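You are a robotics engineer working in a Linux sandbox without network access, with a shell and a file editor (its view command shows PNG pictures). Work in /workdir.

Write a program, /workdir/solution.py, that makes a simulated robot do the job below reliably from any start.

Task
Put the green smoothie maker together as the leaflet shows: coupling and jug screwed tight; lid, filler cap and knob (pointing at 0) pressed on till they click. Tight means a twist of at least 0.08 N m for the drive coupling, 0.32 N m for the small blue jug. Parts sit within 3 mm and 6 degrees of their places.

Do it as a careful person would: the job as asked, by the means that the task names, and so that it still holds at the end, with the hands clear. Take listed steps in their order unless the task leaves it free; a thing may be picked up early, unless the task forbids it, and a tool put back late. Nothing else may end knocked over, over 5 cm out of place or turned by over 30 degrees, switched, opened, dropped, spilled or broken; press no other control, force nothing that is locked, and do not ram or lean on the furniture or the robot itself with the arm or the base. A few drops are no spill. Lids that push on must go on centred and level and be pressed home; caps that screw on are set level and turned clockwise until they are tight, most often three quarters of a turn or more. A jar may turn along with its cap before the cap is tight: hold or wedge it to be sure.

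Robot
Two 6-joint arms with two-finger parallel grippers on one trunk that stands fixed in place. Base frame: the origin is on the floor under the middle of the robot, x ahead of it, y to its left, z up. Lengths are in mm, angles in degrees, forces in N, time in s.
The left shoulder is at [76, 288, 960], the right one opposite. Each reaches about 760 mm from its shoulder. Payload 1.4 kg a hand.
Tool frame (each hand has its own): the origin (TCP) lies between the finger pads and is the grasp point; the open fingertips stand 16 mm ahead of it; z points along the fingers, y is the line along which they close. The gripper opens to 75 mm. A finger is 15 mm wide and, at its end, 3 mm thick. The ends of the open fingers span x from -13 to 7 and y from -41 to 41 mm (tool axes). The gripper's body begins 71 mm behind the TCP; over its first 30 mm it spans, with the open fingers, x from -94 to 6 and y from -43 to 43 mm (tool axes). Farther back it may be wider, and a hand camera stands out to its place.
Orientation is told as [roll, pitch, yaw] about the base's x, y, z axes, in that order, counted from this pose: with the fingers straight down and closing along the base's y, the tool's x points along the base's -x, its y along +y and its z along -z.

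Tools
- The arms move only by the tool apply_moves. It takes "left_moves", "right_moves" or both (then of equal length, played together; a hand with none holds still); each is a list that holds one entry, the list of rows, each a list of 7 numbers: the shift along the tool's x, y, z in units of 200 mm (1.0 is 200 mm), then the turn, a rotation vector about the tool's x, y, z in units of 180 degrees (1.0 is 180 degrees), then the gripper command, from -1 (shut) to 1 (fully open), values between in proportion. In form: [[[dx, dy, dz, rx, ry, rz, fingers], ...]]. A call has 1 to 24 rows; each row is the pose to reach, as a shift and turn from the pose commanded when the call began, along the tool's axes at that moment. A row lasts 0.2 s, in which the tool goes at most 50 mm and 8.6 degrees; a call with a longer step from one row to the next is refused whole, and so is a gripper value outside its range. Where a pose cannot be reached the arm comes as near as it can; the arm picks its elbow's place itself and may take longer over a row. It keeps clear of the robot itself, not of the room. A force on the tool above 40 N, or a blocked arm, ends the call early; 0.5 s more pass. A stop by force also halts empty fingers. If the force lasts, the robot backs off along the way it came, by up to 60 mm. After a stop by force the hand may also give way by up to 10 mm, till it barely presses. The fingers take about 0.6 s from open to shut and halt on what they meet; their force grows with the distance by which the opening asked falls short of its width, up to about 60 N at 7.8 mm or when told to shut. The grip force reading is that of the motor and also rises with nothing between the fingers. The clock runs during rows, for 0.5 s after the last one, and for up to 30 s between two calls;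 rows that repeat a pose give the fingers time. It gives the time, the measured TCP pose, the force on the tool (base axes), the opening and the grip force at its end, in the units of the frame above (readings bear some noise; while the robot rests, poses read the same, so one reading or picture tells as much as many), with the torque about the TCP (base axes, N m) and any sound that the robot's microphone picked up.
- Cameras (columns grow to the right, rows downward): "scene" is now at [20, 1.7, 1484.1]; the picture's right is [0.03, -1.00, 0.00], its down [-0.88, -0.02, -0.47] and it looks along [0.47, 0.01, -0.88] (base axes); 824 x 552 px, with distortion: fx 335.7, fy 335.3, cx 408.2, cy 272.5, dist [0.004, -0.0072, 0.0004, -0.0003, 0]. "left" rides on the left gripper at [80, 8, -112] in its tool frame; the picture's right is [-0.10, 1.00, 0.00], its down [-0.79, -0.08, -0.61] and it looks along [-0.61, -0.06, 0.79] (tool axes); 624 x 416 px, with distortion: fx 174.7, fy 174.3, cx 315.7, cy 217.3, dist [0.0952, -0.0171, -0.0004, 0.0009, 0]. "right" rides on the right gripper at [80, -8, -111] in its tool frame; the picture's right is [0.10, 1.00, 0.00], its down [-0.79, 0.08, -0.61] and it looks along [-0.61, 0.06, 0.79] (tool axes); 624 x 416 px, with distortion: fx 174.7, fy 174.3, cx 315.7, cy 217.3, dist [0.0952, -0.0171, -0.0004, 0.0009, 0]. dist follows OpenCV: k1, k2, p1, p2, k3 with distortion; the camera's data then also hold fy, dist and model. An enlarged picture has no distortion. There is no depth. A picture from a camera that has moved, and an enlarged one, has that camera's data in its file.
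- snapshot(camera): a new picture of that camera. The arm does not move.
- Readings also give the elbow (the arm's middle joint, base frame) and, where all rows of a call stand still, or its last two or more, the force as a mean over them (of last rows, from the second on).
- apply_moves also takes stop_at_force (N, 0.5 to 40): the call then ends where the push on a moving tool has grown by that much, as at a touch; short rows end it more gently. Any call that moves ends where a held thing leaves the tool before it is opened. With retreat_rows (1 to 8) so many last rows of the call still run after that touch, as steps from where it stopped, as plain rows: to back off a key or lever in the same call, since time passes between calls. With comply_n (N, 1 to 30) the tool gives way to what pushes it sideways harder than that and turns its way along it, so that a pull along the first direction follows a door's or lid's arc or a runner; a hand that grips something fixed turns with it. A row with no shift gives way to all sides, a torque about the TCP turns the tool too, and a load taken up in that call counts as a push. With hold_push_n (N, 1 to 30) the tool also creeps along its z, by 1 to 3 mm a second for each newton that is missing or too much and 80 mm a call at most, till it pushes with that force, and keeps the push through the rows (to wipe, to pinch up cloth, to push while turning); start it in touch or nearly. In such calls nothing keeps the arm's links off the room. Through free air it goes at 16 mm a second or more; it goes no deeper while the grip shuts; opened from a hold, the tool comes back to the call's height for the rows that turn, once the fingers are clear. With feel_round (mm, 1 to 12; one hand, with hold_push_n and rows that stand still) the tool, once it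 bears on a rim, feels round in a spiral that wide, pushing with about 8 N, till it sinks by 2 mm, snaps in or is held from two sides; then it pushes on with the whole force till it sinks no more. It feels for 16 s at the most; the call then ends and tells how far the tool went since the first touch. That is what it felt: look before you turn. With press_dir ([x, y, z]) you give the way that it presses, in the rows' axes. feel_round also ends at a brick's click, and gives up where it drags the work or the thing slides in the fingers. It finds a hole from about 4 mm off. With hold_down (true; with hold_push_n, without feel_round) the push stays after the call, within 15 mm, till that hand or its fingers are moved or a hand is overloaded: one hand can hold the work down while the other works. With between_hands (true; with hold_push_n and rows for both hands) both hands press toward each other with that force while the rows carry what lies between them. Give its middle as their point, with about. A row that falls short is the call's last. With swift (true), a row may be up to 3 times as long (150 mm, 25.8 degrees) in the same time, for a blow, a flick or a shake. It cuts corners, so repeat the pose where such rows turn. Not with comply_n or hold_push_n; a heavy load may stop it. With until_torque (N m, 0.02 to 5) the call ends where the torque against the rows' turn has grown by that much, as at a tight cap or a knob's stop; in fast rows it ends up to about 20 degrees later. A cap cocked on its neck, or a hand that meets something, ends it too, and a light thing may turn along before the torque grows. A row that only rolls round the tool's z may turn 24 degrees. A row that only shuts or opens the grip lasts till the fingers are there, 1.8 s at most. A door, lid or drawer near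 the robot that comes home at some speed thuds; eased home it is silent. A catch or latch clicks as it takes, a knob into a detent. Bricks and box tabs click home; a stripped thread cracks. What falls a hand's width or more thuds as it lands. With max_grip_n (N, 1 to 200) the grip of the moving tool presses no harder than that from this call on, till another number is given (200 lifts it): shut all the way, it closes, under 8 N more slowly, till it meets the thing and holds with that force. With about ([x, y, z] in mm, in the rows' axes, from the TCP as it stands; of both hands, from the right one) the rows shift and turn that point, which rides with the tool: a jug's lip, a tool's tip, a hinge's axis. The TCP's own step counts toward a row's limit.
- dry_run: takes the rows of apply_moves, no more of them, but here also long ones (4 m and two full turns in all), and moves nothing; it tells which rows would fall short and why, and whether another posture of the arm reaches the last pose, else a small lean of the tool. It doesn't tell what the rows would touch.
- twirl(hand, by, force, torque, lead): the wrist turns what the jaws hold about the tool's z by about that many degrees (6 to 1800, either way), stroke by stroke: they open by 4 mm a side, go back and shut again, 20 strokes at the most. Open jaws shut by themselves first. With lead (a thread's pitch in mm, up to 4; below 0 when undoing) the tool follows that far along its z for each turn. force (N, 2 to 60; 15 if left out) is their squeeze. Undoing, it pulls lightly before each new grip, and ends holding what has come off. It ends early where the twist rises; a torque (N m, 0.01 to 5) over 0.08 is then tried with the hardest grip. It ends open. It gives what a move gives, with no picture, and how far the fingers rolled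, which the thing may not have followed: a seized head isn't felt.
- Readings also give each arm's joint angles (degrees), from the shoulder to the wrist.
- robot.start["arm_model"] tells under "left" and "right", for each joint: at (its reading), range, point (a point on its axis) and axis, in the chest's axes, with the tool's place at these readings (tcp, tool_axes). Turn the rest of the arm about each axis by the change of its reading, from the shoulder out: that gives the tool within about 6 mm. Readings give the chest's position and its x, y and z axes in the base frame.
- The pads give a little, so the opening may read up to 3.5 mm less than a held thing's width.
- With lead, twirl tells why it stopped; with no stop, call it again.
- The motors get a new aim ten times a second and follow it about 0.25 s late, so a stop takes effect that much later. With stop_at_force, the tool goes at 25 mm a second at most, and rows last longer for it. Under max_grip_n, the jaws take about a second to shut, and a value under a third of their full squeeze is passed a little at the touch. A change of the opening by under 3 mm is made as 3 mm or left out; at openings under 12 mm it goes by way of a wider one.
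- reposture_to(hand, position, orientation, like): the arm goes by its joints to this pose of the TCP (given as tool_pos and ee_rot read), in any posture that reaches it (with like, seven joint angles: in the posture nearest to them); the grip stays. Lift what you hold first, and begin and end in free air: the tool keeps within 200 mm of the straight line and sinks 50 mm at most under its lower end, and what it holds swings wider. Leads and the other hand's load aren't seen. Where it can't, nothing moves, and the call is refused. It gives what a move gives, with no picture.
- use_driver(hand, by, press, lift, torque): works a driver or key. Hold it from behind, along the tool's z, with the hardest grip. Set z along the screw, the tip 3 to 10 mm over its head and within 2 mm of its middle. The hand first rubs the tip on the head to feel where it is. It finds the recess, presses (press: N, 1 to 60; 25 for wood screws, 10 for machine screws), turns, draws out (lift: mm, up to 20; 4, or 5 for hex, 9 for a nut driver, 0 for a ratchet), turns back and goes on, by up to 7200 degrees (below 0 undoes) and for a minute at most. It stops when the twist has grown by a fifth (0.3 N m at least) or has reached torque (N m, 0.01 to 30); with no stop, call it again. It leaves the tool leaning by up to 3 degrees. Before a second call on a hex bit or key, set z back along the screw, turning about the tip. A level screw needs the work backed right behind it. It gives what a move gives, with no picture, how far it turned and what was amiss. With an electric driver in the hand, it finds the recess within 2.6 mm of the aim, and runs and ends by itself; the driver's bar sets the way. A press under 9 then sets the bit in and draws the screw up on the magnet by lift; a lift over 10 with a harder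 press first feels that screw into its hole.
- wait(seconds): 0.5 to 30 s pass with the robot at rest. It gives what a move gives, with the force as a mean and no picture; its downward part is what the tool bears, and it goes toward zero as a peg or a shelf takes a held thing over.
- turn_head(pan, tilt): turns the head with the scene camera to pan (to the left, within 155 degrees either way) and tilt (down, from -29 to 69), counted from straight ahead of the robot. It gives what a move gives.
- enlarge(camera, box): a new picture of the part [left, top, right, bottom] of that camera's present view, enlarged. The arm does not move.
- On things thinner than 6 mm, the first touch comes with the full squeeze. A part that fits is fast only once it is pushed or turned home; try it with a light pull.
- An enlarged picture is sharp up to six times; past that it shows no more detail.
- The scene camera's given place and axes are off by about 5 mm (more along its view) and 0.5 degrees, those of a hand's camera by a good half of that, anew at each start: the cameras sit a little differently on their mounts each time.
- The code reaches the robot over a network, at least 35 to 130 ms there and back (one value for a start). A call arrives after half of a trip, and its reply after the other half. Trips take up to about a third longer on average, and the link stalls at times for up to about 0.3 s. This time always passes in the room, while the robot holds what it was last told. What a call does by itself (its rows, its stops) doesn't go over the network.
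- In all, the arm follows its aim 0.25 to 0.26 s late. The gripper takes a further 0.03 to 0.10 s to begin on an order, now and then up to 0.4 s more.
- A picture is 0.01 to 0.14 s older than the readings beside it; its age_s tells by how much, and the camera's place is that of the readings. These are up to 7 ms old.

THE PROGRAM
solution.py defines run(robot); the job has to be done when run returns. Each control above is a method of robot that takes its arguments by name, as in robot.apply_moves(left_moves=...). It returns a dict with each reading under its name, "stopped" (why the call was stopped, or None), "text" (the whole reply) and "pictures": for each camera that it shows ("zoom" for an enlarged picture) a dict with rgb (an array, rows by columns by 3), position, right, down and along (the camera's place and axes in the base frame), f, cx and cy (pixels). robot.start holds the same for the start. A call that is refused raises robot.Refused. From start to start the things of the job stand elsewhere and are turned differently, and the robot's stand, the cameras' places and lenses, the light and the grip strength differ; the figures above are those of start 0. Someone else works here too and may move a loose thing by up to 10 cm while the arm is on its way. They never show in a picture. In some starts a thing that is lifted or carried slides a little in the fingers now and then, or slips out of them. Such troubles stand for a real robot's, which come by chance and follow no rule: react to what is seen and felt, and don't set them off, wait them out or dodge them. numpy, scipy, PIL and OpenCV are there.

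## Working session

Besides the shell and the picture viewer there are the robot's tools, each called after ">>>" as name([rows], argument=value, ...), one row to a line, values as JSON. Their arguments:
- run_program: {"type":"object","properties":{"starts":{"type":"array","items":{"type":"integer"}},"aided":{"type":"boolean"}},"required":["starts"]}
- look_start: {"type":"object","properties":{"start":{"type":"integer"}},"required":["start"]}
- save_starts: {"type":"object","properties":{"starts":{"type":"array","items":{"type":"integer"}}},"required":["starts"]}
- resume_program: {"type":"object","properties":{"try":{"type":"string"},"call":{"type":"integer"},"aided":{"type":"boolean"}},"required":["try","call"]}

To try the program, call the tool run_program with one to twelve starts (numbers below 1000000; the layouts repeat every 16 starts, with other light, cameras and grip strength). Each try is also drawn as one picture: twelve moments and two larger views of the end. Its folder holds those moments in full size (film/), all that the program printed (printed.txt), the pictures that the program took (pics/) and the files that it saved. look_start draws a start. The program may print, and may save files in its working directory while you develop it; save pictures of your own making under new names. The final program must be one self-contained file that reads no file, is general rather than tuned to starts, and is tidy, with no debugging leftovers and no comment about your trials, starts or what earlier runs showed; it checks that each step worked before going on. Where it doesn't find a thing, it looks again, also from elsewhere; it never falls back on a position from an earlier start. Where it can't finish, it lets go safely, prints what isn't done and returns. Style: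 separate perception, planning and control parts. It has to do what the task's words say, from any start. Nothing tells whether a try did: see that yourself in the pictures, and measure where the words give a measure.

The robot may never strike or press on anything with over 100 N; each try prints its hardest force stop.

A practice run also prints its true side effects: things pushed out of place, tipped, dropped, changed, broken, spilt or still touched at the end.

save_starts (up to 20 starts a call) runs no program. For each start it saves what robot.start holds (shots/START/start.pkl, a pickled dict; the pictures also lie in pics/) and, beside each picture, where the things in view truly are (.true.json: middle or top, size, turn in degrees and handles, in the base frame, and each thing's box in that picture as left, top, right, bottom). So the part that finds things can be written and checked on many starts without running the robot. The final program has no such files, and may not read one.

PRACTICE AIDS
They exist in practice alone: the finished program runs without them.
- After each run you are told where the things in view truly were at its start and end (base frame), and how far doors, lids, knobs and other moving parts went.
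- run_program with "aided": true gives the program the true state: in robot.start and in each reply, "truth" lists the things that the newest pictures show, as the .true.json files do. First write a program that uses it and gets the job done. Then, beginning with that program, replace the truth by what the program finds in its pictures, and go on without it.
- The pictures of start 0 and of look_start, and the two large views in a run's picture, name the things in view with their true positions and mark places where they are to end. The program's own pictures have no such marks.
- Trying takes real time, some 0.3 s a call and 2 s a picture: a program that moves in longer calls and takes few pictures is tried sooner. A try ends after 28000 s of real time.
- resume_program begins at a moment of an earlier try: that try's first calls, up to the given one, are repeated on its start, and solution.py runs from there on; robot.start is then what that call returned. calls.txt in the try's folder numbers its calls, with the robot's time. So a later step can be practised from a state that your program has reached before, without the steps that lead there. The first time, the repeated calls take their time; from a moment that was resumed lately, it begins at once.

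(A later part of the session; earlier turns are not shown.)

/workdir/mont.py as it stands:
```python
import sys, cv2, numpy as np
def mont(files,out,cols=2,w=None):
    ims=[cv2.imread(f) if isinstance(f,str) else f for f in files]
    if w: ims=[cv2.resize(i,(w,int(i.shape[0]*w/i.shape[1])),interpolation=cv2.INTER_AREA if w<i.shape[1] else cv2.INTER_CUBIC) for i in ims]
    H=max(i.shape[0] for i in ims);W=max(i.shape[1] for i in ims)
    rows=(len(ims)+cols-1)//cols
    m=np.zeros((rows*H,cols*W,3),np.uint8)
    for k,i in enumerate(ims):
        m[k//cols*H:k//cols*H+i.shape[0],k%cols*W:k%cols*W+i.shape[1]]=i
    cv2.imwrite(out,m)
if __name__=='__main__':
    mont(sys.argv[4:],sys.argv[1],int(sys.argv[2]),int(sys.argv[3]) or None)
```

>>> run_program(starts=[340,341,342,343,344,345,346,347,348,349,350,351])

```text
start 340: the program ran to its end; ended at 739 s after 678 calls; force stops 0; side effects: none; picture: runs/064_start340/film.png
truly, at the start (base frame, mm): green motor base middle [499.0, -116.0, 792.0], turned -96.0 degrees; jug foot middle [518.0, 157.0, 760.0], turned 171.0 degrees; sealing ring middle [546.0, 71.0, 754.0], turned -88.0 degrees; speed knob middle [444.0, 247.0, 753.0], turned -107.0 degrees; drive coupling middle [451.0, 67.0, 750.0], turned -88.0 degrees; small blue jug middle [601.0, -466.0, 819.0], turned 95.0 degrees; small black lid middle [499.0, -340.0, 759.0], turned -85.0 degrees; yellow filler cap middle [489.0, -505.0, 758.0], turned -85.0 degrees; baking tray middle [504.0, 129.0, 746.0], turned -88.0 degrees
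truly, at the end (base frame, mm): green motor base middle [472.0, -85.0, 792.0], turned -96.0 degrees; jug foot middle [508.0, -89.0, 848.0], turned 84.0 degrees; sealing ring middle [508.0, -88.0, 854.0], turned -112.0 degrees; speed knob middle [414.0, -78.0, 783.0], turned -97.0 degrees; drive coupling middle [508.0, -88.0, 838.0], turned -102.0 degrees; small blue jug middle [511.0, -67.0, 931.0], turned -96.0 degrees; small black lid middle [508.0, -89.0, 1011.0], turned -55.0 degrees; yellow filler cap middle [508.0, -89.0, 1032.0], turned -35.0 degrees; baking tray middle [551.0, -414.0, 746.0], turned -85.0 degrees
The smoothie maker is put together.

start 341: the program ran to its end; ended at 896 s after 822 calls; force stops 0; side effects: none; picture: runs/064_start341/film.png
truly, at the start (base frame, mm): green motor base middle [481.0, -99.0, 792.0], turned -88.0 degrees; jug foot middle [617.0, 226.0, 760.0], turned 60.0 degrees; sealing ring middle [578.0, 80.0, 754.0], turned -90.0 degrees; speed knob middle [512.0, 155.0, 753.0], turned 109.0 degrees; drive coupling middle [483.0, 80.0, 750.0], turned -90.0 degrees; small blue jug middle [564.0, -461.0, 819.0], turned 92.0 degrees; small black lid middle [470.0, -330.0, 759.0], turned -88.0 degrees; yellow filler cap middle [450.0, -494.0, 758.0], turned -88.0 degrees; baking tray middle [517.0, -406.0, 746.0], turned -88.0 degrees
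truly, at the end (base frame, mm): green motor base middle [480.0, -97.0, 792.0], turned -90.0 degrees; jug foot middle [516.0, -98.0, 848.0], turned 90.0 degrees; sealing ring middle [515.0, -98.0, 854.0], turned -113.0 degrees; speed knob middle [421.0, -97.0, 783.0], turned -90.0 degrees; drive coupling middle [515.0, -97.0, 838.0], turned -107.0 degrees; small blue jug middle [516.0, -77.0, 931.0], turned -91.0 degrees; small black lid middle [516.0, -98.0, 1011.0], turned -58.0 degrees; yellow filler cap middle [516.0, -98.0, 1032.0], turned -39.0 degrees; baking tray middle [517.0, -406.0, 746.0], turned -88.0 degrees
The smoothie maker is put together.

start 342: the program ran to its end; ended at 768 s after 648 calls; force stops 0; side effects: none; picture: runs/064_start342/film.png
truly, at the start (base frame, mm): green motor base middle [512.0, -16.0, 792.0], turned -74.0 degrees; jug foot middle [569.0, 348.0, 760.0], turned 132.0 degrees; sealing ring middle [528.0, 180.0, 754.0], turned -90.0 degrees; speed knob middle [423.0, 336.0, 753.0], turned 1.0 degrees; drive coupling middle [433.0, 180.0, 750.0], turned -90.0 degrees; small blue jug middle [498.0, -355.0, 819.0], turned 90.0 degrees; small black lid middle [408.0, -221.0, 759.0], turned -90.0 degrees; yellow filler cap middle [383.0, -384.0, 758.0], turned -90.0 degrees; baking tray middle [453.0, -299.0, 746.0], turned -90.0 degrees; baking tray middle [488.0, 240.0, 746.0], turned -90.0 degrees
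truly, at the end (base frame, mm): green motor base middle [430.0, -8.0, 792.0], turned -79.0 degrees; jug foot middle [465.0, 0.0, 848.0], turned 101.0 degrees; sealing ring middle [465.0, 0.0, 854.0], turned -115.0 degrees; speed knob middle [372.0, -20.0, 783.0], turned -79.0 degrees; drive coupling middle [465.0, -1.0, 838.0], turned -110.0 degrees; small blue jug middle [460.0, 21.0, 931.0], turned -78.0 degrees; small black lid middle [465.0, 0.0, 1011.0], turned -71.0 degrees; yellow filler cap middle [465.0, 0.0, 1033.0], turned -40.0 degrees; baking tray middle [453.0, -299.0, 746.0], turned -90.0 degrees; baking tray middle [489.0, 241.0, 746.0], turned -90.0 degrees
The smoothie maker is put together.

start 343: the program ran to its end; ended at 970 s after 832 calls; force stops 0; side effects: none; picture: runs/064_start343/film.png
truly, at the start (base frame, mm): green motor base middle [528.0, -18.0, 792.0], turned -97.0 degrees; jug foot middle [542.0, 311.0, 760.0], turned 28.0 degrees; sealing ring middle [574.0, 174.0, 754.0], turned -88.0 degrees; speed knob middle [438.0, 225.0, 753.0], turned 137.0 degrees; drive coupling middle [479.0, 171.0, 750.0], turned -88.0 degrees; small blue jug middle [570.0, -326.0, 819.0], turned 91.0 degrees; small black lid middle [477.0, -194.0, 759.0], turned -89.0 degrees; yellow filler cap middle [455.0, -357.0, 758.0], turned -89.0 degrees; baking tray middle [524.0, -271.0, 746.0], turned -89.0 degrees; baking tray middle [533.0, 232.0, 746.0], turned -88.0 degrees
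truly, at the end (base frame, mm): green motor base middle [474.0, 8.0, 792.0], turned -98.0 degrees; jug foot middle [510.0, 2.0, 848.0], turned 82.0 degrees; sealing ring middle [510.0, 3.0, 854.0], turned -108.0 degrees; speed knob middle [416.0, 16.0, 783.0], turned -99.0 degrees; drive coupling middle [510.0, 3.0, 838.0], turned -105.0 degrees; small blue jug middle [513.0, 24.0, 931.0], turned -99.0 degrees; small black lid middle [510.0, 2.0, 1011.0], turned -69.0 degrees; yellow filler cap middle [510.0, 2.0, 1032.0], turned -45.0 degrees; baking tray middle [524.0, -271.0, 746.0], turned -89.0 degrees; baking tray middle [533.0, 232.0, 746.0], turned -88.0 degrees
knob: the base is not where it was
coupling: stopped in row 3 (left hand): the held thing left the tool
The smoothie maker is put together.

start 344: the program ran to its end; ended at 949 s after 820 calls; force stops 0; side effects: none; picture: runs/064_start344/film.png
truly, at the start (base frame, mm): green motor base middle [542.0, 43.0, 792.0], turned -83.0 degrees; jug foot middle [578.0, 350.0, 760.0], turned -70.0 degrees; sealing ring middle [578.0, 230.0, 754.0], turned -90.0 degrees; speed knob middle [489.0, 318.0, 753.0], turned 73.0 degrees; drive coupling middle [483.0, 230.0, 750.0], turned -90.0 degrees; small blue jug middle [612.0, -314.0, 819.0], turned 82.0 degrees; small black lid middle [542.0, -168.0, 759.0], turned -98.0 degrees; yellow filler cap middle [494.0, -326.0, 758.0], turned -98.0 degrees; baking tray middle [538.0, 290.0, 746.0], turned -90.0 degrees; baking tray middle [575.0, -252.0, 746.0], turned -98.0 degrees
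truly, at the end (base frame, mm): green motor base middle [470.0, -4.0, 792.0], turned -90.0 degrees; jug foot middle [506.0, -4.0, 848.0], turned -90.0 degrees; sealing ring middle [505.0, -5.0, 854.0], turned -121.0 degrees; speed knob middle [412.0, -5.0, 783.0], turned -88.0 degrees; small blue jug middle [506.0, 17.0, 931.0], turned -91.0 degrees; small black lid middle [506.0, -4.0, 1011.0], turned -82.0 degrees; yellow filler cap middle [506.0, -4.0, 1032.0], turned -63.0 degrees; baking tray middle [538.0, 290.0, 746.0], turned -90.0 degrees
knob: the knob is not where it was
jug: the jug has slid in the fingers
jug: stopped in row 6 (right hand): the held thing left the tool
The smoothie maker is put together.

start 345: the program ran to its end; ended at 809 s after 755 calls; force stops 0; side effects: none; picture: runs/064_start345/film.png
truly, at the start (base frame, mm): green motor base middle [582.0, -69.0, 792.0], turned 95.0 degrees; jug foot middle [598.0, 254.0, 760.0], turned -40.0 degrees; sealing ring middle [552.0, 120.0, 754.0], turned -96.0 degrees; speed knob middle [455.0, 320.0, 753.0], turned -125.0 degrees; drive coupling middle [457.0, 130.0, 750.0], turned -96.0 degrees; small blue jug middle [617.0, -389.0, 819.0], turned 104.0 degrees; small black lid middle [497.0, -280.0, 759.0], turned -76.0 degrees; yellow filler cap middle [512.0, -444.0, 758.0], turned -76.0 degrees; baking tray middle [559.0, -345.0, 746.0], turned -76.0 degrees; baking tray middle [518.0, 184.0, 746.0], turned -96.0 degrees
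truly, at the end (base frame, mm): green motor base middle [450.0, -67.0, 792.0], turned 120.0 degrees; jug foot middle [419.0, -84.0, 848.0], turned -60.0 degrees; sealing ring middle [419.0, -84.0, 854.0], turned -128.0 degrees; speed knob middle [500.0, -37.0, 783.0], turned 121.0 degrees; drive coupling middle [419.0, -85.0, 838.0], turned -110.0 degrees; small blue jug middle [429.0, -103.0, 931.0], turned 118.0 degrees; small black lid middle [419.0, -84.0, 1011.0], turned -48.0 degrees; yellow filler cap middle [419.0, -84.0, 1032.0], turned -32.0 degrees; baking tray middle [559.0, -345.0, 746.0], turned -76.0 degrees
The smoothie maker is put together.

start 346: the program ran to its end; ended at 771 s after 655 calls; force stops 0; side effects: none; picture: runs/064_start346/film.png
truly, at the start (base frame, mm): green motor base middle [505.0, -4.0, 792.0], turned -85.0 degrees; jug foot middle [559.0, 310.0, 760.0], turned -172.0 degrees; sealing ring middle [528.0, 180.0, 754.0], turned -90.0 degrees; speed knob middle [421.0, 314.0, 753.0], turned -131.0 degrees; drive coupling middle [433.0, 180.0, 750.0], turned -90.0 degrees; small blue jug middle [568.0, -336.0, 819.0], turned 93.0 degrees; small black lid middle [472.0, -205.0, 759.0], turned -87.0 degrees; yellow filler cap middle [454.0, -369.0, 758.0], turned -87.0 degrees; baking tray middle [488.0, 240.0, 746.0], turned -90.0 degrees; baking tray middle [520.0, -281.0, 746.0], turned -87.0 degrees
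truly, at the end (base frame, mm): green motor base middle [431.0, 0.0, 792.0], turned -89.0 degrees; jug foot middle [466.0, 0.0, 848.0], turned 90.0 degrees; sealing ring middle [466.0, 0.0, 854.0], turned -129.0 degrees; speed knob middle [373.0, -1.0, 783.0], turned -87.0 degrees; drive coupling middle [467.0, 1.0, 838.0], turned -100.0 degrees; small blue jug middle [465.0, 21.0, 931.0], turned -88.0 degrees; small black lid middle [466.0, 0.0, 1011.0], turned -67.0 degrees; yellow filler cap middle [466.0, 0.0, 1033.0], turned -43.0 degrees; baking tray middle [488.0, 240.0, 746.0], turned -90.0 degrees; baking tray middle [520.0, -281.0, 746.0], turned -87.0 degrees
The smoothie maker is put together.

start 347: the program ran to its end; ended at 853 s after 772 calls; force stops 0; side effects: none; picture: runs/064_start347/film.png
truly, at the start (base frame, mm): green motor base middle [492.0, -121.0, 792.0], turned -82.0 degrees; jug foot middle [568.0, 185.0, 760.0], turned 5.0 degrees; sealing ring middle [560.0, 82.0, 754.0], turned -88.0 degrees; speed knob middle [431.0, 264.0, 753.0], turned 93.0 degrees; drive coupling middle [465.0, 79.0, 750.0], turned -88.0 degrees; small blue jug middle [552.0, -441.0, 819.0], turned 83.0 degrees; small black lid middle [478.0, -297.0, 759.0], turned -97.0 degrees; yellow filler cap middle [434.0, -456.0, 758.0], turned -97.0 degrees; baking tray middle [514.0, -380.0, 746.0], turned -97.0 degrees; baking tray middle [518.0, 141.0, 746.0], turned -88.0 degrees
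truly, at the end (base frame, mm): green motor base middle [472.0, -80.0, 792.0], turned -95.0 degrees; jug foot middle [508.0, -85.0, 848.0], turned -96.0 degrees; sealing ring middle [507.0, -84.0, 854.0], turned -116.0 degrees; speed knob middle [414.0, -75.0, 783.0], turned -94.0 degrees; drive coupling middle [508.0, -84.0, 838.0], turned -100.0 degrees; small blue jug middle [509.0, -63.0, 931.0], turned -94.0 degrees; small black lid middle [508.0, -85.0, 1011.0], turned -73.0 degrees; yellow filler cap middle [508.0, -85.0, 1032.0], turned -47.0 degrees; baking tray middle [514.0, -380.0, 746.0], turned -97.0 degrees
The smoothie maker is put together.

start 348: the program ran to its end; ended at 857 s after 711 calls; force stops 0; side effects: none; picture: runs/064_start348/film.png
truly, at the start (base frame, mm): green motor base middle [524.0, 15.0, 792.0], turned -92.0 degrees; jug foot middle [542.0, 353.0, 760.0], turned -120.0 degrees; sealing ring middle [525.0, 216.0, 754.0], turned -83.0 degrees; speed knob middle [421.0, 276.0, 753.0], turned 172.0 degrees; drive coupling middle [431.0, 204.0, 750.0], turned -83.0 degrees; small blue jug middle [561.0, -284.0, 819.0], turned 98.0 degrees; small black lid middle [453.0, -163.0, 759.0], turned -82.0 degrees; yellow filler cap middle [451.0, -328.0, 758.0], turned -82.0 degrees; baking tray middle [478.0, 270.0, 746.0], turned -83.0 degrees; baking tray middle [509.0, -234.0, 746.0], turned -82.0 degrees
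truly, at the end (base frame, mm): green motor base middle [422.0, 5.0, 792.0], turned -99.0 degrees; jug foot middle [457.0, -1.0, 848.0], turned -99.0 degrees; sealing ring middle [457.0, -1.0, 854.0], turned -124.0 degrees; speed knob middle [364.0, 14.0, 783.0], turned -97.0 degrees; drive coupling middle [457.0, 0.0, 838.0], turned -105.0 degrees; small blue jug middle [461.0, 20.0, 931.0], turned -99.0 degrees; small black lid middle [457.0, -1.0, 1011.0], turned -53.0 degrees; yellow filler cap middle [457.0, -1.0, 1032.0], turned -42.0 degrees; baking tray middle [478.0, 270.0, 746.0], turned -83.0 degrees; baking tray middle [509.0, -234.0, 746.0], turned -82.0 degrees
knob: the knob is not where it was
lid: the lid is not where it was
The smoothie maker is put together.

start 349: the program ran to its end; ended at 815 s after 689 calls; force stops 0; side effects: none; picture: runs/064_start349/film.png
truly, at the start (base frame, mm): green motor base middle [584.0, 47.0, 792.0], turned -86.0 degrees; jug foot middle [568.0, 349.0, 760.0], turned -73.0 degrees; sealing ring middle [562.0, 229.0, 754.0], turned -93.0 degrees; speed knob middle [432.0, 347.0, 753.0], turned 133.0 degrees; drive coupling middle [467.0, 234.0, 750.0], turned -93.0 degrees; small blue jug middle [609.0, -277.0, 819.0], turned 86.0 degrees; small black lid middle [528.0, -137.0, 759.0], turned -94.0 degrees; yellow filler cap middle [493.0, -298.0, 758.0], turned -94.0 degrees; baking tray middle [525.0, 291.0, 746.0], turned -93.0 degrees; baking tray middle [568.0, -217.0, 746.0], turned -94.0 degrees
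truly, at the end (base frame, mm): green motor base middle [482.0, 18.0, 792.0], turned -90.0 degrees; jug foot middle [518.0, 17.0, 848.0], turned -90.0 degrees; sealing ring middle [518.0, 17.0, 854.0], turned -134.0 degrees; speed knob middle [424.0, 17.0, 783.0], turned -90.0 degrees; drive coupling middle [518.0, 18.0, 838.0], turned -100.0 degrees; small blue jug middle [518.0, 39.0, 931.0], turned -90.0 degrees; small black lid middle [518.0, 17.0, 1011.0], turned -79.0 degrees; yellow filler cap middle [518.0, 17.0, 1032.0], turned -59.0 degrees; baking tray middle [525.0, 291.0, 746.0], turned -93.0 degrees
The smoothie maker is put together.

start 350: the program ran to its end; ended at 1014 s after 980 calls; force stops 0; side effects: none; picture: runs/064_start350/film.png
truly, at the start (base frame, mm): green motor base middle [514.0, 22.0, 792.0], turned -86.0 degrees; jug foot middle [422.0, 321.0, 760.0], turned 85.0 degrees; sealing ring middle [513.0, 228.0, 754.0], turned -86.0 degrees; speed knob middle [637.0, 252.0, 749.0], turned 167.0 degrees; drive coupling middle [418.0, 222.0, 750.0], turned -86.0 degrees; small blue jug middle [553.0, -298.0, 819.0], turned 105.0 degrees; small black lid middle [431.0, -191.0, 759.0], turned -75.0 degrees; yellow filler cap middle [449.0, -355.0, 758.0], turned -75.0 degrees; baking tray middle [469.0, 286.0, 746.0], turned -86.0 degrees; baking tray middle [495.0, -255.0, 746.0], turned -75.0 degrees
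truly, at the end (base frame, mm): green motor base middle [421.0, -11.0, 792.0], turned -88.0 degrees; jug foot middle [457.0, -9.0, 848.0], turned 91.0 degrees; sealing ring middle [456.0, -9.0, 854.0], turned -121.0 degrees; speed knob middle [362.0, -12.0, 783.0], turned -89.0 degrees; drive coupling middle [456.0, -10.0, 838.0], turned -111.0 degrees; small blue jug middle [456.0, 12.0, 931.0], turned -89.0 degrees; small black lid middle [457.0, -9.0, 1011.0], turned -48.0 degrees; yellow filler cap middle [457.0, -9.0, 1032.0], turned -35.0 degrees; baking tray middle [469.0, 286.0, 746.0], turned -86.0 degrees; baking tray middle [495.0, -255.0, 746.0], turned -75.0 degrees
knob: the knob does not go in
knob: the knob has come loose again
The smoothie maker is put together.

start 351: the program ran to its end; ended at 921 s after 758 calls; force stops 0; side effects: none; picture: runs/064_start351/film.png
truly, at the start (base frame, mm): green motor base middle [418.0, -31.0, 792.0], turned -59.0 degrees; jug foot middle [290.0, 300.0, 760.0], turned 148.0 degrees; sealing ring middle [352.0, 182.0, 754.0], turned -45.0 degrees; speed knob middle [231.0, 175.0, 753.0], turned -96.0 degrees; drive coupling middle [285.0, 115.0, 750.0], turned -45.0 degrees; small blue jug middle [765.0, -201.0, 819.0], turned 116.0 degrees; small black lid middle [625.0, -121.0, 759.0], turned -64.0 degrees; baking tray middle [281.0, 197.0, 746.0], turned -45.0 degrees; leaflet middle [525.0, 404.0, 873.0], turned -45.0 degrees
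truly, at the end (base frame, mm): green motor base middle [416.0, -29.0, 792.0], turned -63.0 degrees; jug foot middle [447.0, -13.0, 848.0], turned 117.0 degrees; sealing ring middle [447.0, -13.0, 854.0], turned -119.0 degrees; speed knob middle [364.0, -56.0, 783.0], turned -61.0 degrees; drive coupling middle [447.0, -13.0, 838.0], turned -38.0 degrees; small blue jug middle [437.0, 6.0, 931.0], turned -63.0 degrees; small black lid middle [447.0, -13.0, 1011.0], turned -44.0 degrees; yellow filler cap middle [447.0, -13.0, 1032.0], turned -28.0 degrees; leaflet middle [525.0, 404.0, 873.0], turned -45.0 degrees; baking tray middle [282.0, 197.0, 746.0], turned -45.0 degrees
The smoothie maker is put together.
```

View /workdir/runs/064_start344/film.png

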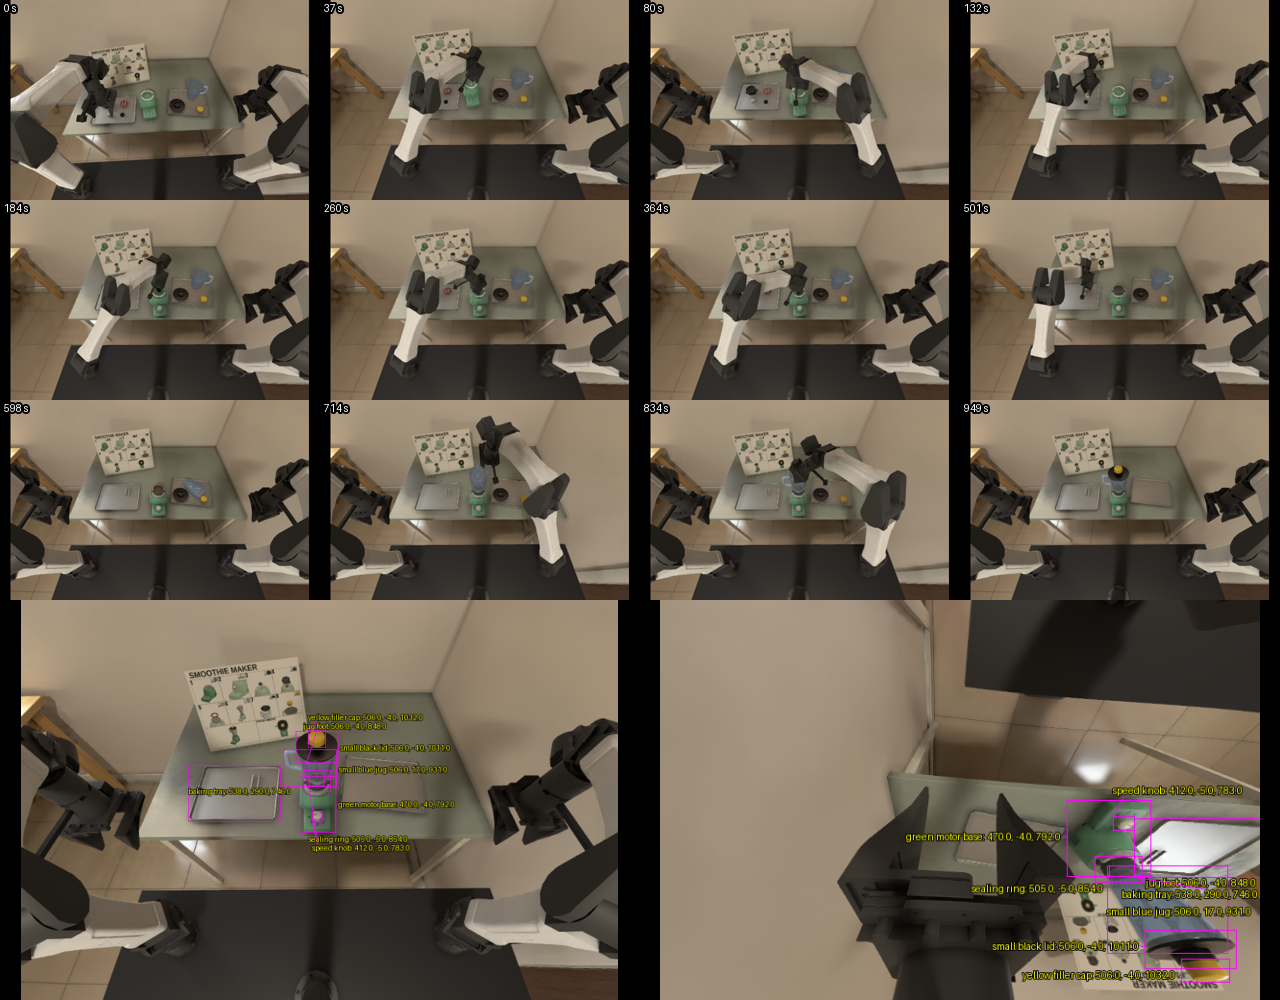

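View /workdir/runs/064_start350/film.png

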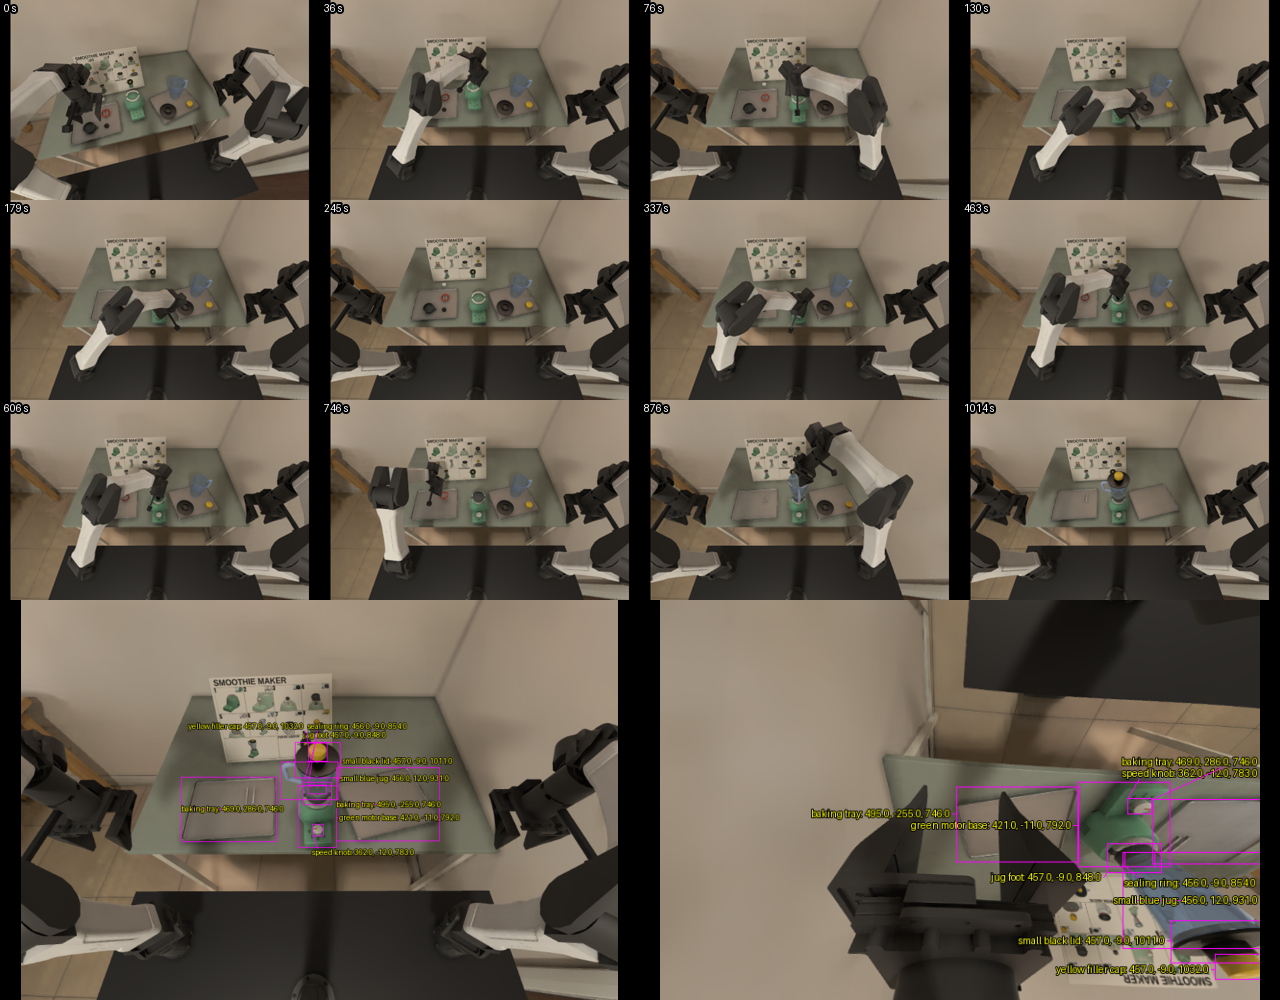

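```bash
cd /workdir && cp solution.py final_v15.py && rm -rf src_v15 && cp -r src src_v15 && ls runs/064_start344 && head -c 1500 runs/064_start344/calls.txt
```

```text
calls.txt
film
film.png
pics
printed.txt
solution.py
1 3.2 s apply_moves
2 4.6 s apply_moves
3 5.7 s turn_head
4 5.8 s snapshot
5 5.8 s enlarge
6 6.1 s enlarge
7 6.9 s enlarge
8 7.4 s enlarge
9 7.7 s enlarge
10 7.9 s enlarge
11 8.1 s enlarge
12 8.3 s enlarge
13 8.6 s enlarge
14 9.1 s enlarge
15 9.2 s enlarge
16 9.3 s enlarge
17 9.5 s enlarge
18 9.6 s enlarge
19 9.7 s enlarge
20 9.8 s enlarge
21 9.9 s enlarge
22 10.0 s enlarge
23 10.4 s enlarge
24 10.5 s enlarge
25 16.8 s apply_moves
26 16.8 s enlarge
27 16.9 s enlarge
28 19.8 s apply_moves
29 19.9 s enlarge
30 23.1 s apply_moves
31 23.1 s enlarge
32 28.3 s apply_moves
33 28.3 s enlarge
34 32.5 s apply_moves
35 32.5 s enlarge
36 37.0 s apply_moves
37 37.1 s enlarge
38 38.0 s apply_moves
39 38.1 s enlarge
40 39.2 s apply_moves
41 39.9 s apply_moves
42 40.7 s apply_moves
43 41.5 s apply_moves
44 42.2 s apply_moves
45 43.0 s apply_moves
46 44.0 s apply_moves
47 44.0 s enlarge
48 46.5 s apply_moves
49 47.5 s apply_moves
50 48.5 s apply_moves
51 49.6 s apply_moves
52 52.2 s apply_moves
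53 52.3 s enlarge
54 58.0 s apply_moves
55 58.0 s enlarge
56 63.6 s apply_moves
57 67.8 s apply_moves
58 67.9 s enlarge
59 68.0 s enlarge
60 71.0 s apply_moves
61 71.1 s enlarge
62 74.3 s apply_moves
63 74.4 s enlarge
64 79.7 s apply_moves
65 79.8 s enlarge
66 83.7 s apply_moves
67 83.8 s enlarge
68 88.9 s apply_moves
69 91.1 s turn_head
70 91.1 s snapshot
71 91.2 s enlarge
72 91.5 s enlarge
73 92.4 s enlarge
74 92.8 s enlarge
75 93.2 s enlarge
76 93.4 s enlarge
77 93.6 s enlarge
78 93.9 s enlarge
79 9
```

```bash
cd /workdir && ls runs/064_start344/film runs/064_start350/film && cat runs/064_start344/printed.txt && ls runs/064_start344/pics | wc -l && awk '{t=$2; if (t>500 && t<720) print}' runs/064_start344/calls.txt | awk '{printf "%s:%s:%s ", $1,$2,substr($4,1,3)}' ; echo; ls runs/064_start344/pics | grep png | awk -F_ '$1>=500 && $1<=680' | tr '\n' ' '
```

```text
runs/064_start344/film:
00_0s.png
01_37s.png
02_80s.png
03_132s.png
04_184s.png
05_260s.png
06_364s.png
07_501s.png
08_598s.png
09_714s.png
10_834s.png
11_949s.png

runs/064_start350/film:
00_0s.png
01_36s.png
02_76s.png
03_130s.png
04_179s.png
05_245s.png
06_337s.png
07_463s.png
08_606s.png
09_746s.png
10_876s.png
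11_1014s.png
knob: the knob is not where it was
jug: the jug has slid in the fingers
jug: stopped in row 6 (right hand): the held thing left the tool
The smoothie maker is put together.
462
456:501.0:app 457:501.1:enl 458:505.1:app 459:505.2:enl 460:505.4:enl 461:506.4:app 462:506.5:enl 463:507.4:app 464:508.2:app 465:509.1:app 466:509.9:app 467:510.7:app 468:511.9:app 469:512.6:app 470:512.7:enl 471:512.8:enl 472:513.9:app 473:514.0:enl 474:515.1:app 475:516.1:app 476:516.8:app 477:517.8:app 478:519.2:app 479:520.1:app 480:523.3:app 481:523.4:enl 482:523.6:enl 483:528.7:app 484:534.4:app 485:534.5:enl 486:536.9:app 487:537.0:enl 488:538.6:app 489:539.4:app 490:540.2:app 491:541.0:app 492:541.8:app 493:542.5:app 494:543.3:app 495:544.3:app 496:544.3:enl 497:546.6:app 498:546.6:enl 499:547.7:enl 500:548.5:app 501:548.5:enl 502:551.3:app 503:552.6:app 504:553.8:app 505:555.0:app 506:555.8:app 507:556.5:app 508:557.3:app 509:558.1:app 510:559.0:app 511:560.4:app 512:565.2:app 513:566.0:rep 514:566.8:rep 515:567.8:tur 516:567.9:sna 517:568.0:enl 518:568.2:enl 519:571.1:enl 520:571.6:enl 521:571.9:enl 522:577.7:app 523:577.8:enl 524:580.0:app 525:580.0:enl 526:581.6:app 527:582.4:app 528:583.2:app 529:584.4:app 530:584.4:enl 531:586.6:app 532:586.6:enl 533:589.3:app 534:590.1:rep 535:591.0:app 536:595.4:app 537:596.2:rep 538:597.0:rep 539:598.0:tur 540:598.1:sna 541:598.2:enl 542:598.4:enl 543:601.1:enl 544:602.1:enl 545:602.5:enl 546:605.9:app 547:606.0:sna 548:608.4:app 549:608.4:sna 550:608.7:enl 551:612.2:app 552:612.2:sna 553:612.5:enl 554:617.0:app 555:620.6:app 556:620.6:sna 557:623.0:app 558:623.1:sna 559:626.0:app 560:626.1:sna 561:628.7:app 562:628.8:sna 563:636.3:app 564:644.0:app 565:647.8:app 566:647.8:enl 567:650.4:app 568:650.5:enl 569:652.1:app 570:652.9:app 571:654.0:app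 572:654.1:enl 573:656.2:app 574:656.3:enl 575:662.0:app 576:665.8:app 577:666.9:app 578:668.1:app 579:668.9:app 580:669.6:app 581:670.6:app 582:672.0:app 583:675.8:app 584:676.8:tur 585:676.9:sna 586:677.0:enl 587:677.2:enl 588:680.0:enl 589:680.5:enl 590:680.8:enl 591:685.4:app 592:685.5:enl 593:687.6:app 594:687.6:enl 595:689.0:app 596:689.8:app 597:690.6:app 598:691.3:app 599:692.1:app 600:693.1:app 601:693.3:enl 602:695.4:app 603:695.4:enl 604:700.4:app 605:700.5:enl 606:700.8:enl 607:702.2:app 608:702.2:enl 609:703.1:app 610:703.9:app 611:704.6:app 612:705.4:app 613:706.2:app 614:707.4:app 615:708.1:app 616:708.2:enl 617:708.6:enl 618:709.9:app 619:710.8:app 620:711.5:app 621:712.5:app 622:713.9:app 623:713.9:enl 624:714.7:app 625:714.8:enl 626:715.2:enl 627:719.8:app 628:719.9:enl 
500_zoom.png 501_zoom.png 503_zoom.png 511_zoom.png 512_zoom.png 514_zoom.png 522_zoom.png 523_zoom.png 527_zoom.png 529_zoom.png 538_zoom.png 540_zoom.png 541_zoom.png 543_zoom.png 559_scene.png 560_zoom.png 561_zoom.png 562_zoom.png 563_zoom.png 564_zoom.png 566_zoom.png 568_zoom.png 573_zoom.png 575_zoom.png 584_scene.png 585_zoom.png 586_zoom.png 587_zoom.png 588_zoom.png 589_zoom.png 591_right.png 593_right.png 594_zoom.png 596_right.png 597_zoom.png 600_left.png 602_left.png 604_left.png 606_left.png 611_zoom.png 613_zoom.png 617_zoom.png 619_zoom.png 631_scene.png 632_zoom.png 633_zoom.png 634_zoom.png 635_zoom.png 636_zoom.png 638_zoom.png 640_zoom.png 647_zoom.png 649_zoom.png 651_zoom.png 652_zoom.png 654_zoom.png 662_zoom.png 663_zoom.png 670_zoom.png 672_zoom.png 673_zoom.png 675_zoom.png 679_zoom.png 
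```

```bash
cd /workdir && P=runs/064_start344/pics && python3 mont.py /tmp/m.png 4 400 $P/538_zoom.png $P/540_zoom.png $P/541_zoom.png $P/543_zoom.png $P/559_scene.png $P/560_zoom.png $P/566_zoom.png $P/568_zoom.png $P/573_zoom.png $P/575_zoom.png $P/584_scene.png $P/585_zoom.png $P/591_right.png $P/594_zoom.png $P/631_scene.png $P/632_zoom.png
```

```text
(no output)
```

View /tmp/m.png

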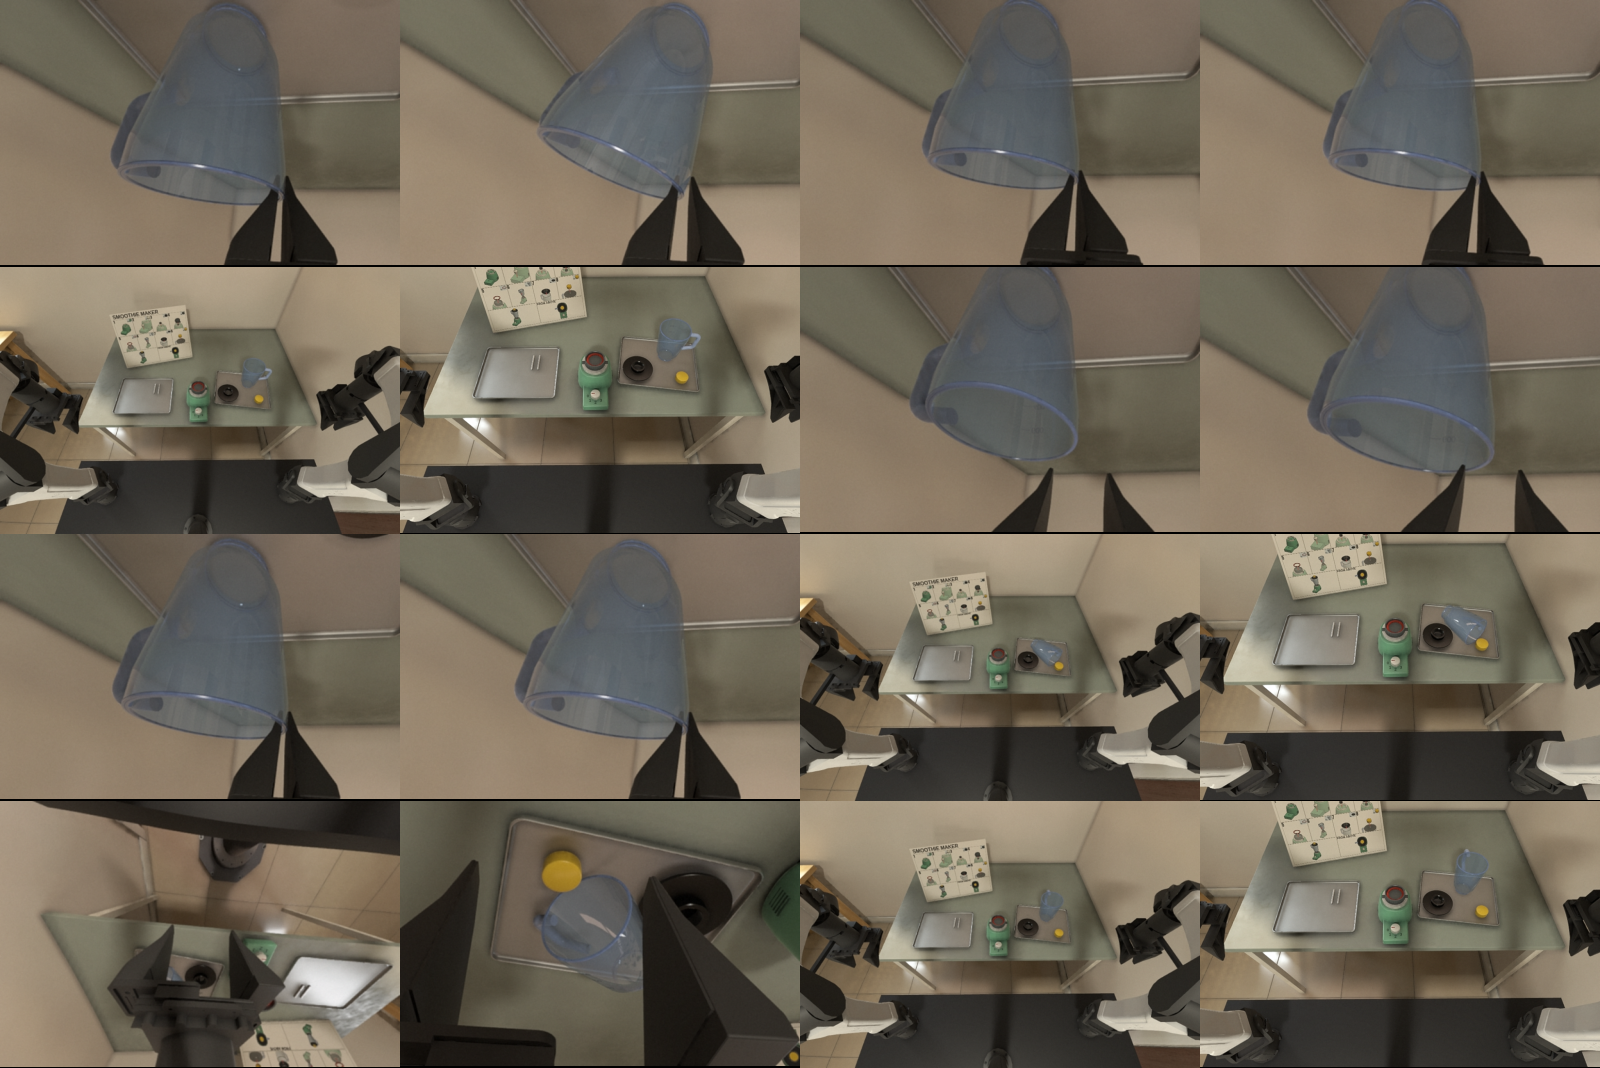

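```bash
cd /workdir && grep -n "stroke\|twist\|tight" runs/063_start317/log.txt | cut -c1-170 | head -70
```

```text
381:stroke plan coupling (np.float64(142.24361153770724), (np.int64(20), np.int64(35), 0))
426:stroke plan coupling (np.float64(144.50322357380043), (np.int64(20), np.int64(35), 0))
472:stroke plan coupling (np.float64(144.3245869609342), (np.int64(20), np.int64(35), 0))
516:stroke plan coupling (np.float64(145.02551231841775), (np.int64(20), np.int64(35), 0))
561:stroke plan coupling (np.float64(144.4473504246983), (np.int64(20), np.int64(35), 0))
607:stroke plan coupling (np.float64(144.57213854704924), (np.int64(20), np.int64(35), 0))
657:stroke plan coupling (np.float64(144.34144141791415), (np.int64(20), np.int64(35), 0))
697:stroke plan coupling (np.float64(144.17888918499168), (np.int64(20), np.int64(35), 0))
729:stroke plan coupling (np.float64(144.47978542889211), (np.int64(20), np.int64(35), 0))
756:stroke plan coupling (np.float64(144.00924389587638), (np.int64(20), np.int64(35), 0))
786:stroke plan coupling (np.float64(144.1548459353258), (np.int64(20), np.int64(35), 0))
815:stroke plan coupling (np.float64(144.28495597162728), (np.int64(20), np.int64(35), 0))
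839:stroke plan coupling (np.float64(144.28701667878465), (np.int64(20), np.int64(35), 0))
866:stroke plan coupling (np.float64(144.37948016352962), (np.int64(20), np.int64(35), 0))
1058:stroke plan jug (np.float64(87.98951074897005), (np.int64(90), np.int64(45), 1))
1091:stroke plan jug (np.float64(88.78020245343328), (np.int64(90), np.int64(45), 1))
1129:stroke plan jug (np.float64(86.5072369353651), (np.int64(90), np.int64(45), 1))
1168:stroke plan jug (np.float64(89.78593117395314), (np.int64(90), np.int64(45), 1))
1198:stroke plan jug (np.float64(91.12553708984188), (np.int64(90), np.int64(45), 1))
```

```bash
cd /workdir && cat src/j_job.py | grep -v "# dev" | sed -n 1,330p
```

```text
# =============================================================================
# The job
# =============================================================================


class Job:
    """The leaflet's steps in their order; each is checked, and tried again after a fresh look if it fails."""

    ATTEMPTS = 8

    def __init__(self, robot):
        self.scene, self.head = Scene(), Head(robot)
        self.hands = [Hand(robot, name, self.scene) for name in ("left", "right")]
        self.mishaps = (Trouble, robot.Refused)
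        self.up_to_date = False
        self.threaded = set()

    def run(self):
        steps = {"knob": self.fit_knob, "coupling": self.screw_on, "foot": self.set_in, "ring": self.fit_ring,
                 "jug": self.screw_on, "lid": self.press_on, "cap": self.press_on}
        to_do = list(steps)
        for name, step in steps.items():
            if self.attempt(step, name):
                to_do.remove(name)
            elif name not in self.scene.fastened:
                break
        self.free_hands()
        print("Not done: " + ", ".join(to_do) if to_do else "The smoothie maker is put together.")

    def attempt(self, step, name):
        """Carries out a step, clearing up and looking round after each mishap; tells whether it worked."""
        for count in range(1, self.ATTEMPTS + 1):
            try:
                if not self.up_to_date:
                    self.look_round()
                if name not in self.scene.things or count % 3 == 0 and self.scene.on_worktop(name):
                    self.search(name)
                step(name)
                return True
            except self.mishaps as trouble:
                print(f"{name}: {trouble}")
                self.free_hands()
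                self.up_to_date = False
        return False

    def free_hands(self):
        for hand in self.hands:
            for action in (hand.put_back, hand.put_back, hand.release, hand.release, hand.park, hand.park, hand.arm.anchor):
                try:
                    action()
                except self.mishaps as trouble:
                    print(f"{hand.arm.name} hand: {trouble}")

    def use(self, hand):
        """Makes a hand the one at work and parks the other."""
        self.hands.sort(key=lambda other: other is not hand)
        self.hands[1].park()
        return hand

    def hand_for(self, name):
        """The hand at work, unless the other one is clearly nearer to a thing."""
        distances = [np.linalg.norm(hand.arm.linkage.root - self.scene.things[name].p) for hand in self.hands]
        return self.use(self.hands[int(distances[1] < distances[0] - 50 and self.hands[0].part is None)])

    def look_round(self):
        """Finds the things, brings the base within easy reach and has both hands learn where they truly are."""
        for hand in self.hands:
            hand.park()
        seen = survey(self.head, self.scene)
        if "base" not in self.scene.things:
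            self.search("base")
        place = handier_place(self.scene) if "base" in seen and "jug" not in self.scene.mounted else None
        if place:
            hand = self.hand_for("base")
            if not hand.calibrated:
                hand.calibrate()
            hand.pull(place)
            hand.calibrate(Hand.VANTAGES[2:4])
        for hand in self.hands[::-1]:
            if not hand.calibrated:
                self.use(hand).calibrate()
        self.up_to_date = True

    def search(self, name):
        """Looks for a thing with the hands' cameras: on the side where it was last, on the other, and on its seat."""
        last = self.scene.stands.get(name)
        hands = sorted(self.hands, key=lambda hand: -hand.arm.side * (1 if last is None else last[1]))
        if any(self.use(hand).search(name) for hand in hands) or name in self.scene.things:
            return
        if last is None:
            raise Trouble(f"the {name} can't be found")
        self.scene.mount(name)
        self.check(self.hand_for(name), name, highest=8)

    # ---- the steps ----

    def bring(self, name):
        """Takes a part to its seat, unless it is there already, and gives the hand that is to go on with it.

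        A part that can't go straight there is first set down on the way.
        """
        for _ in range(3):
            if name == "jug":
                self.stand_up(name)
            hand = self.hand_for(name)
            if name in self.scene.mounted:
                return hand
            turn = hand.take(GRIPS[name], partial(hand.planner.transfer, name, self.scene))
            if turn is not None:
                hand.set_in(turn)
                return hand
            self.look_round()
            hand = self.hand_for(name)
            hand.relocate(GRIPS[name], partial(hand.planner.stopover, name, self.scene))
        raise Trouble(f"the {name} can't be brought to its seat")

    def stand_up(self, name):
        """If the jug has toppled, stands it up by its rim; where no hand can get at that, it is first turned by its neck."""
        for _ in range(4):
            if not self.scene.things[name].toppled:
                return
            ways = [(hand, GRIPS[name], partial(hand.planner.stopover, name, self.scene)) for hand in self.hands]
            ways += [(hand, NECK, partial(hand.planner.turnabout, name, self.scene)) for hand in self.hands]
            hand, grip, plan = next((way for way in ways if way[2]()), ways[0])
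            self.use(hand).relocate(grip, plan)
            self.look_round()
        raise Trouble(f"the {name} can't be stood up")

    def check(self, hand, name, highest=2.5):
        """Lets go of a part and makes sure that it is on its seat; if it is not, it counts as loose again."""
        was_held, host_seen, last = hand.part is not None, False, None
        if was_held:
            hand.let_go()
        if "release" in hand.arm.heard:
            hand.arm.heard.clear()
            self.scene.fastened.discard(name)
            raise Trouble(f"the {name} has come loose again")
        for seen, found in hand.examine(name, was_held):
            if found and np.linalg.norm(found.p[:2]) < 4 and -4 < found.p[2] < highest and found.tilt < 4:
                self.scene.confirm(name, found)
                return found
            host_seen, last = host_seen or seen, found or last
        if host_seen and name not in self.scene.fastened | self.threaded:
            self.scene.unmount(name, last)
        raise Trouble(f"the {name} does not sit right")

    def set_in(self, name):
        self.check(self.bring(name), name)

    def fit_ring(self, name):
        ring = self.scene.things[name]
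        if name not in self.scene.mounted and ring.gap(self.scene.seat(name))[0] < 25:
            if ring.tilt > 4:
                self.hand_for(name).tuck_in(name)
            self.scene.mount(name)
        self.set_in(name)

    def fit_knob(self, name):
        hand = self.bring(name)
        for _ in range(6):
            fast = name in self.scene.fastened
            if fast or hand.part is None:
                askew = self.check(hand, name, highest=2.5 if fast else 8).yaw
                if fast and abs(askew) < 4.5:
                    return
                hand.take_hold(name, -askew)
            hand.check_hold()
            askew = hand.gauge(SEATS[name].pose, keyed=True)[3]
            if abs(askew) < 1.5 and not fast:
                self.press_home(hand, name)
            elif abs(askew + hand.twist(-askew)) > 1:
                hand.let_go()
        if hand.part is None and name not in self.scene.fastened:
            self.scene.mounted.remove(name)
        raise Trouble("the knob does not point at 0")

    def press_home(self, hand, name):
        """Presses a part until it clicks; one that three firm presses leave at its full depth has clicked unheard."""
        for _ in range(3):
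            hand.take_hold(name, 0)
            hand.press()
            if name in self.scene.fastened:
                return
            height = self.check(hand, name, highest=8).p[2]
        if height > 1.5:
            raise Trouble(f"the {name} does not click")
        self.scene.fastened.add(name)

    def press_on(self, name):
        hand = self.bring(name)
        if name not in self.scene.fastened:
            self.press_home(hand, name)
        self.check(hand, name)

    def screw_on(self, name):
        """Turns a part until it stops. It is tight if it stops again at once in a new grip, since fingers may also jam."""
        hand, stop = self.bring(name), np.inf
        if name not in self.threaded:
            self.check(hand, name, highest=8)
        for _ in range(20):
            if name in self.scene.fastened:
                return self.check(hand, name, highest=4)
            if hand.part:
                hand.let_go()
            hand.take_hold(name, -120)
            self.threaded.add(name)
            before, stop = stop, hand.screw()
            if np.isfinite(before) and stop < 23:
                self.scene.fastened.add(name)
        raise Trouble(f"the {name} does not get tight")


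def run(robot):
    Job(robot).run()
```

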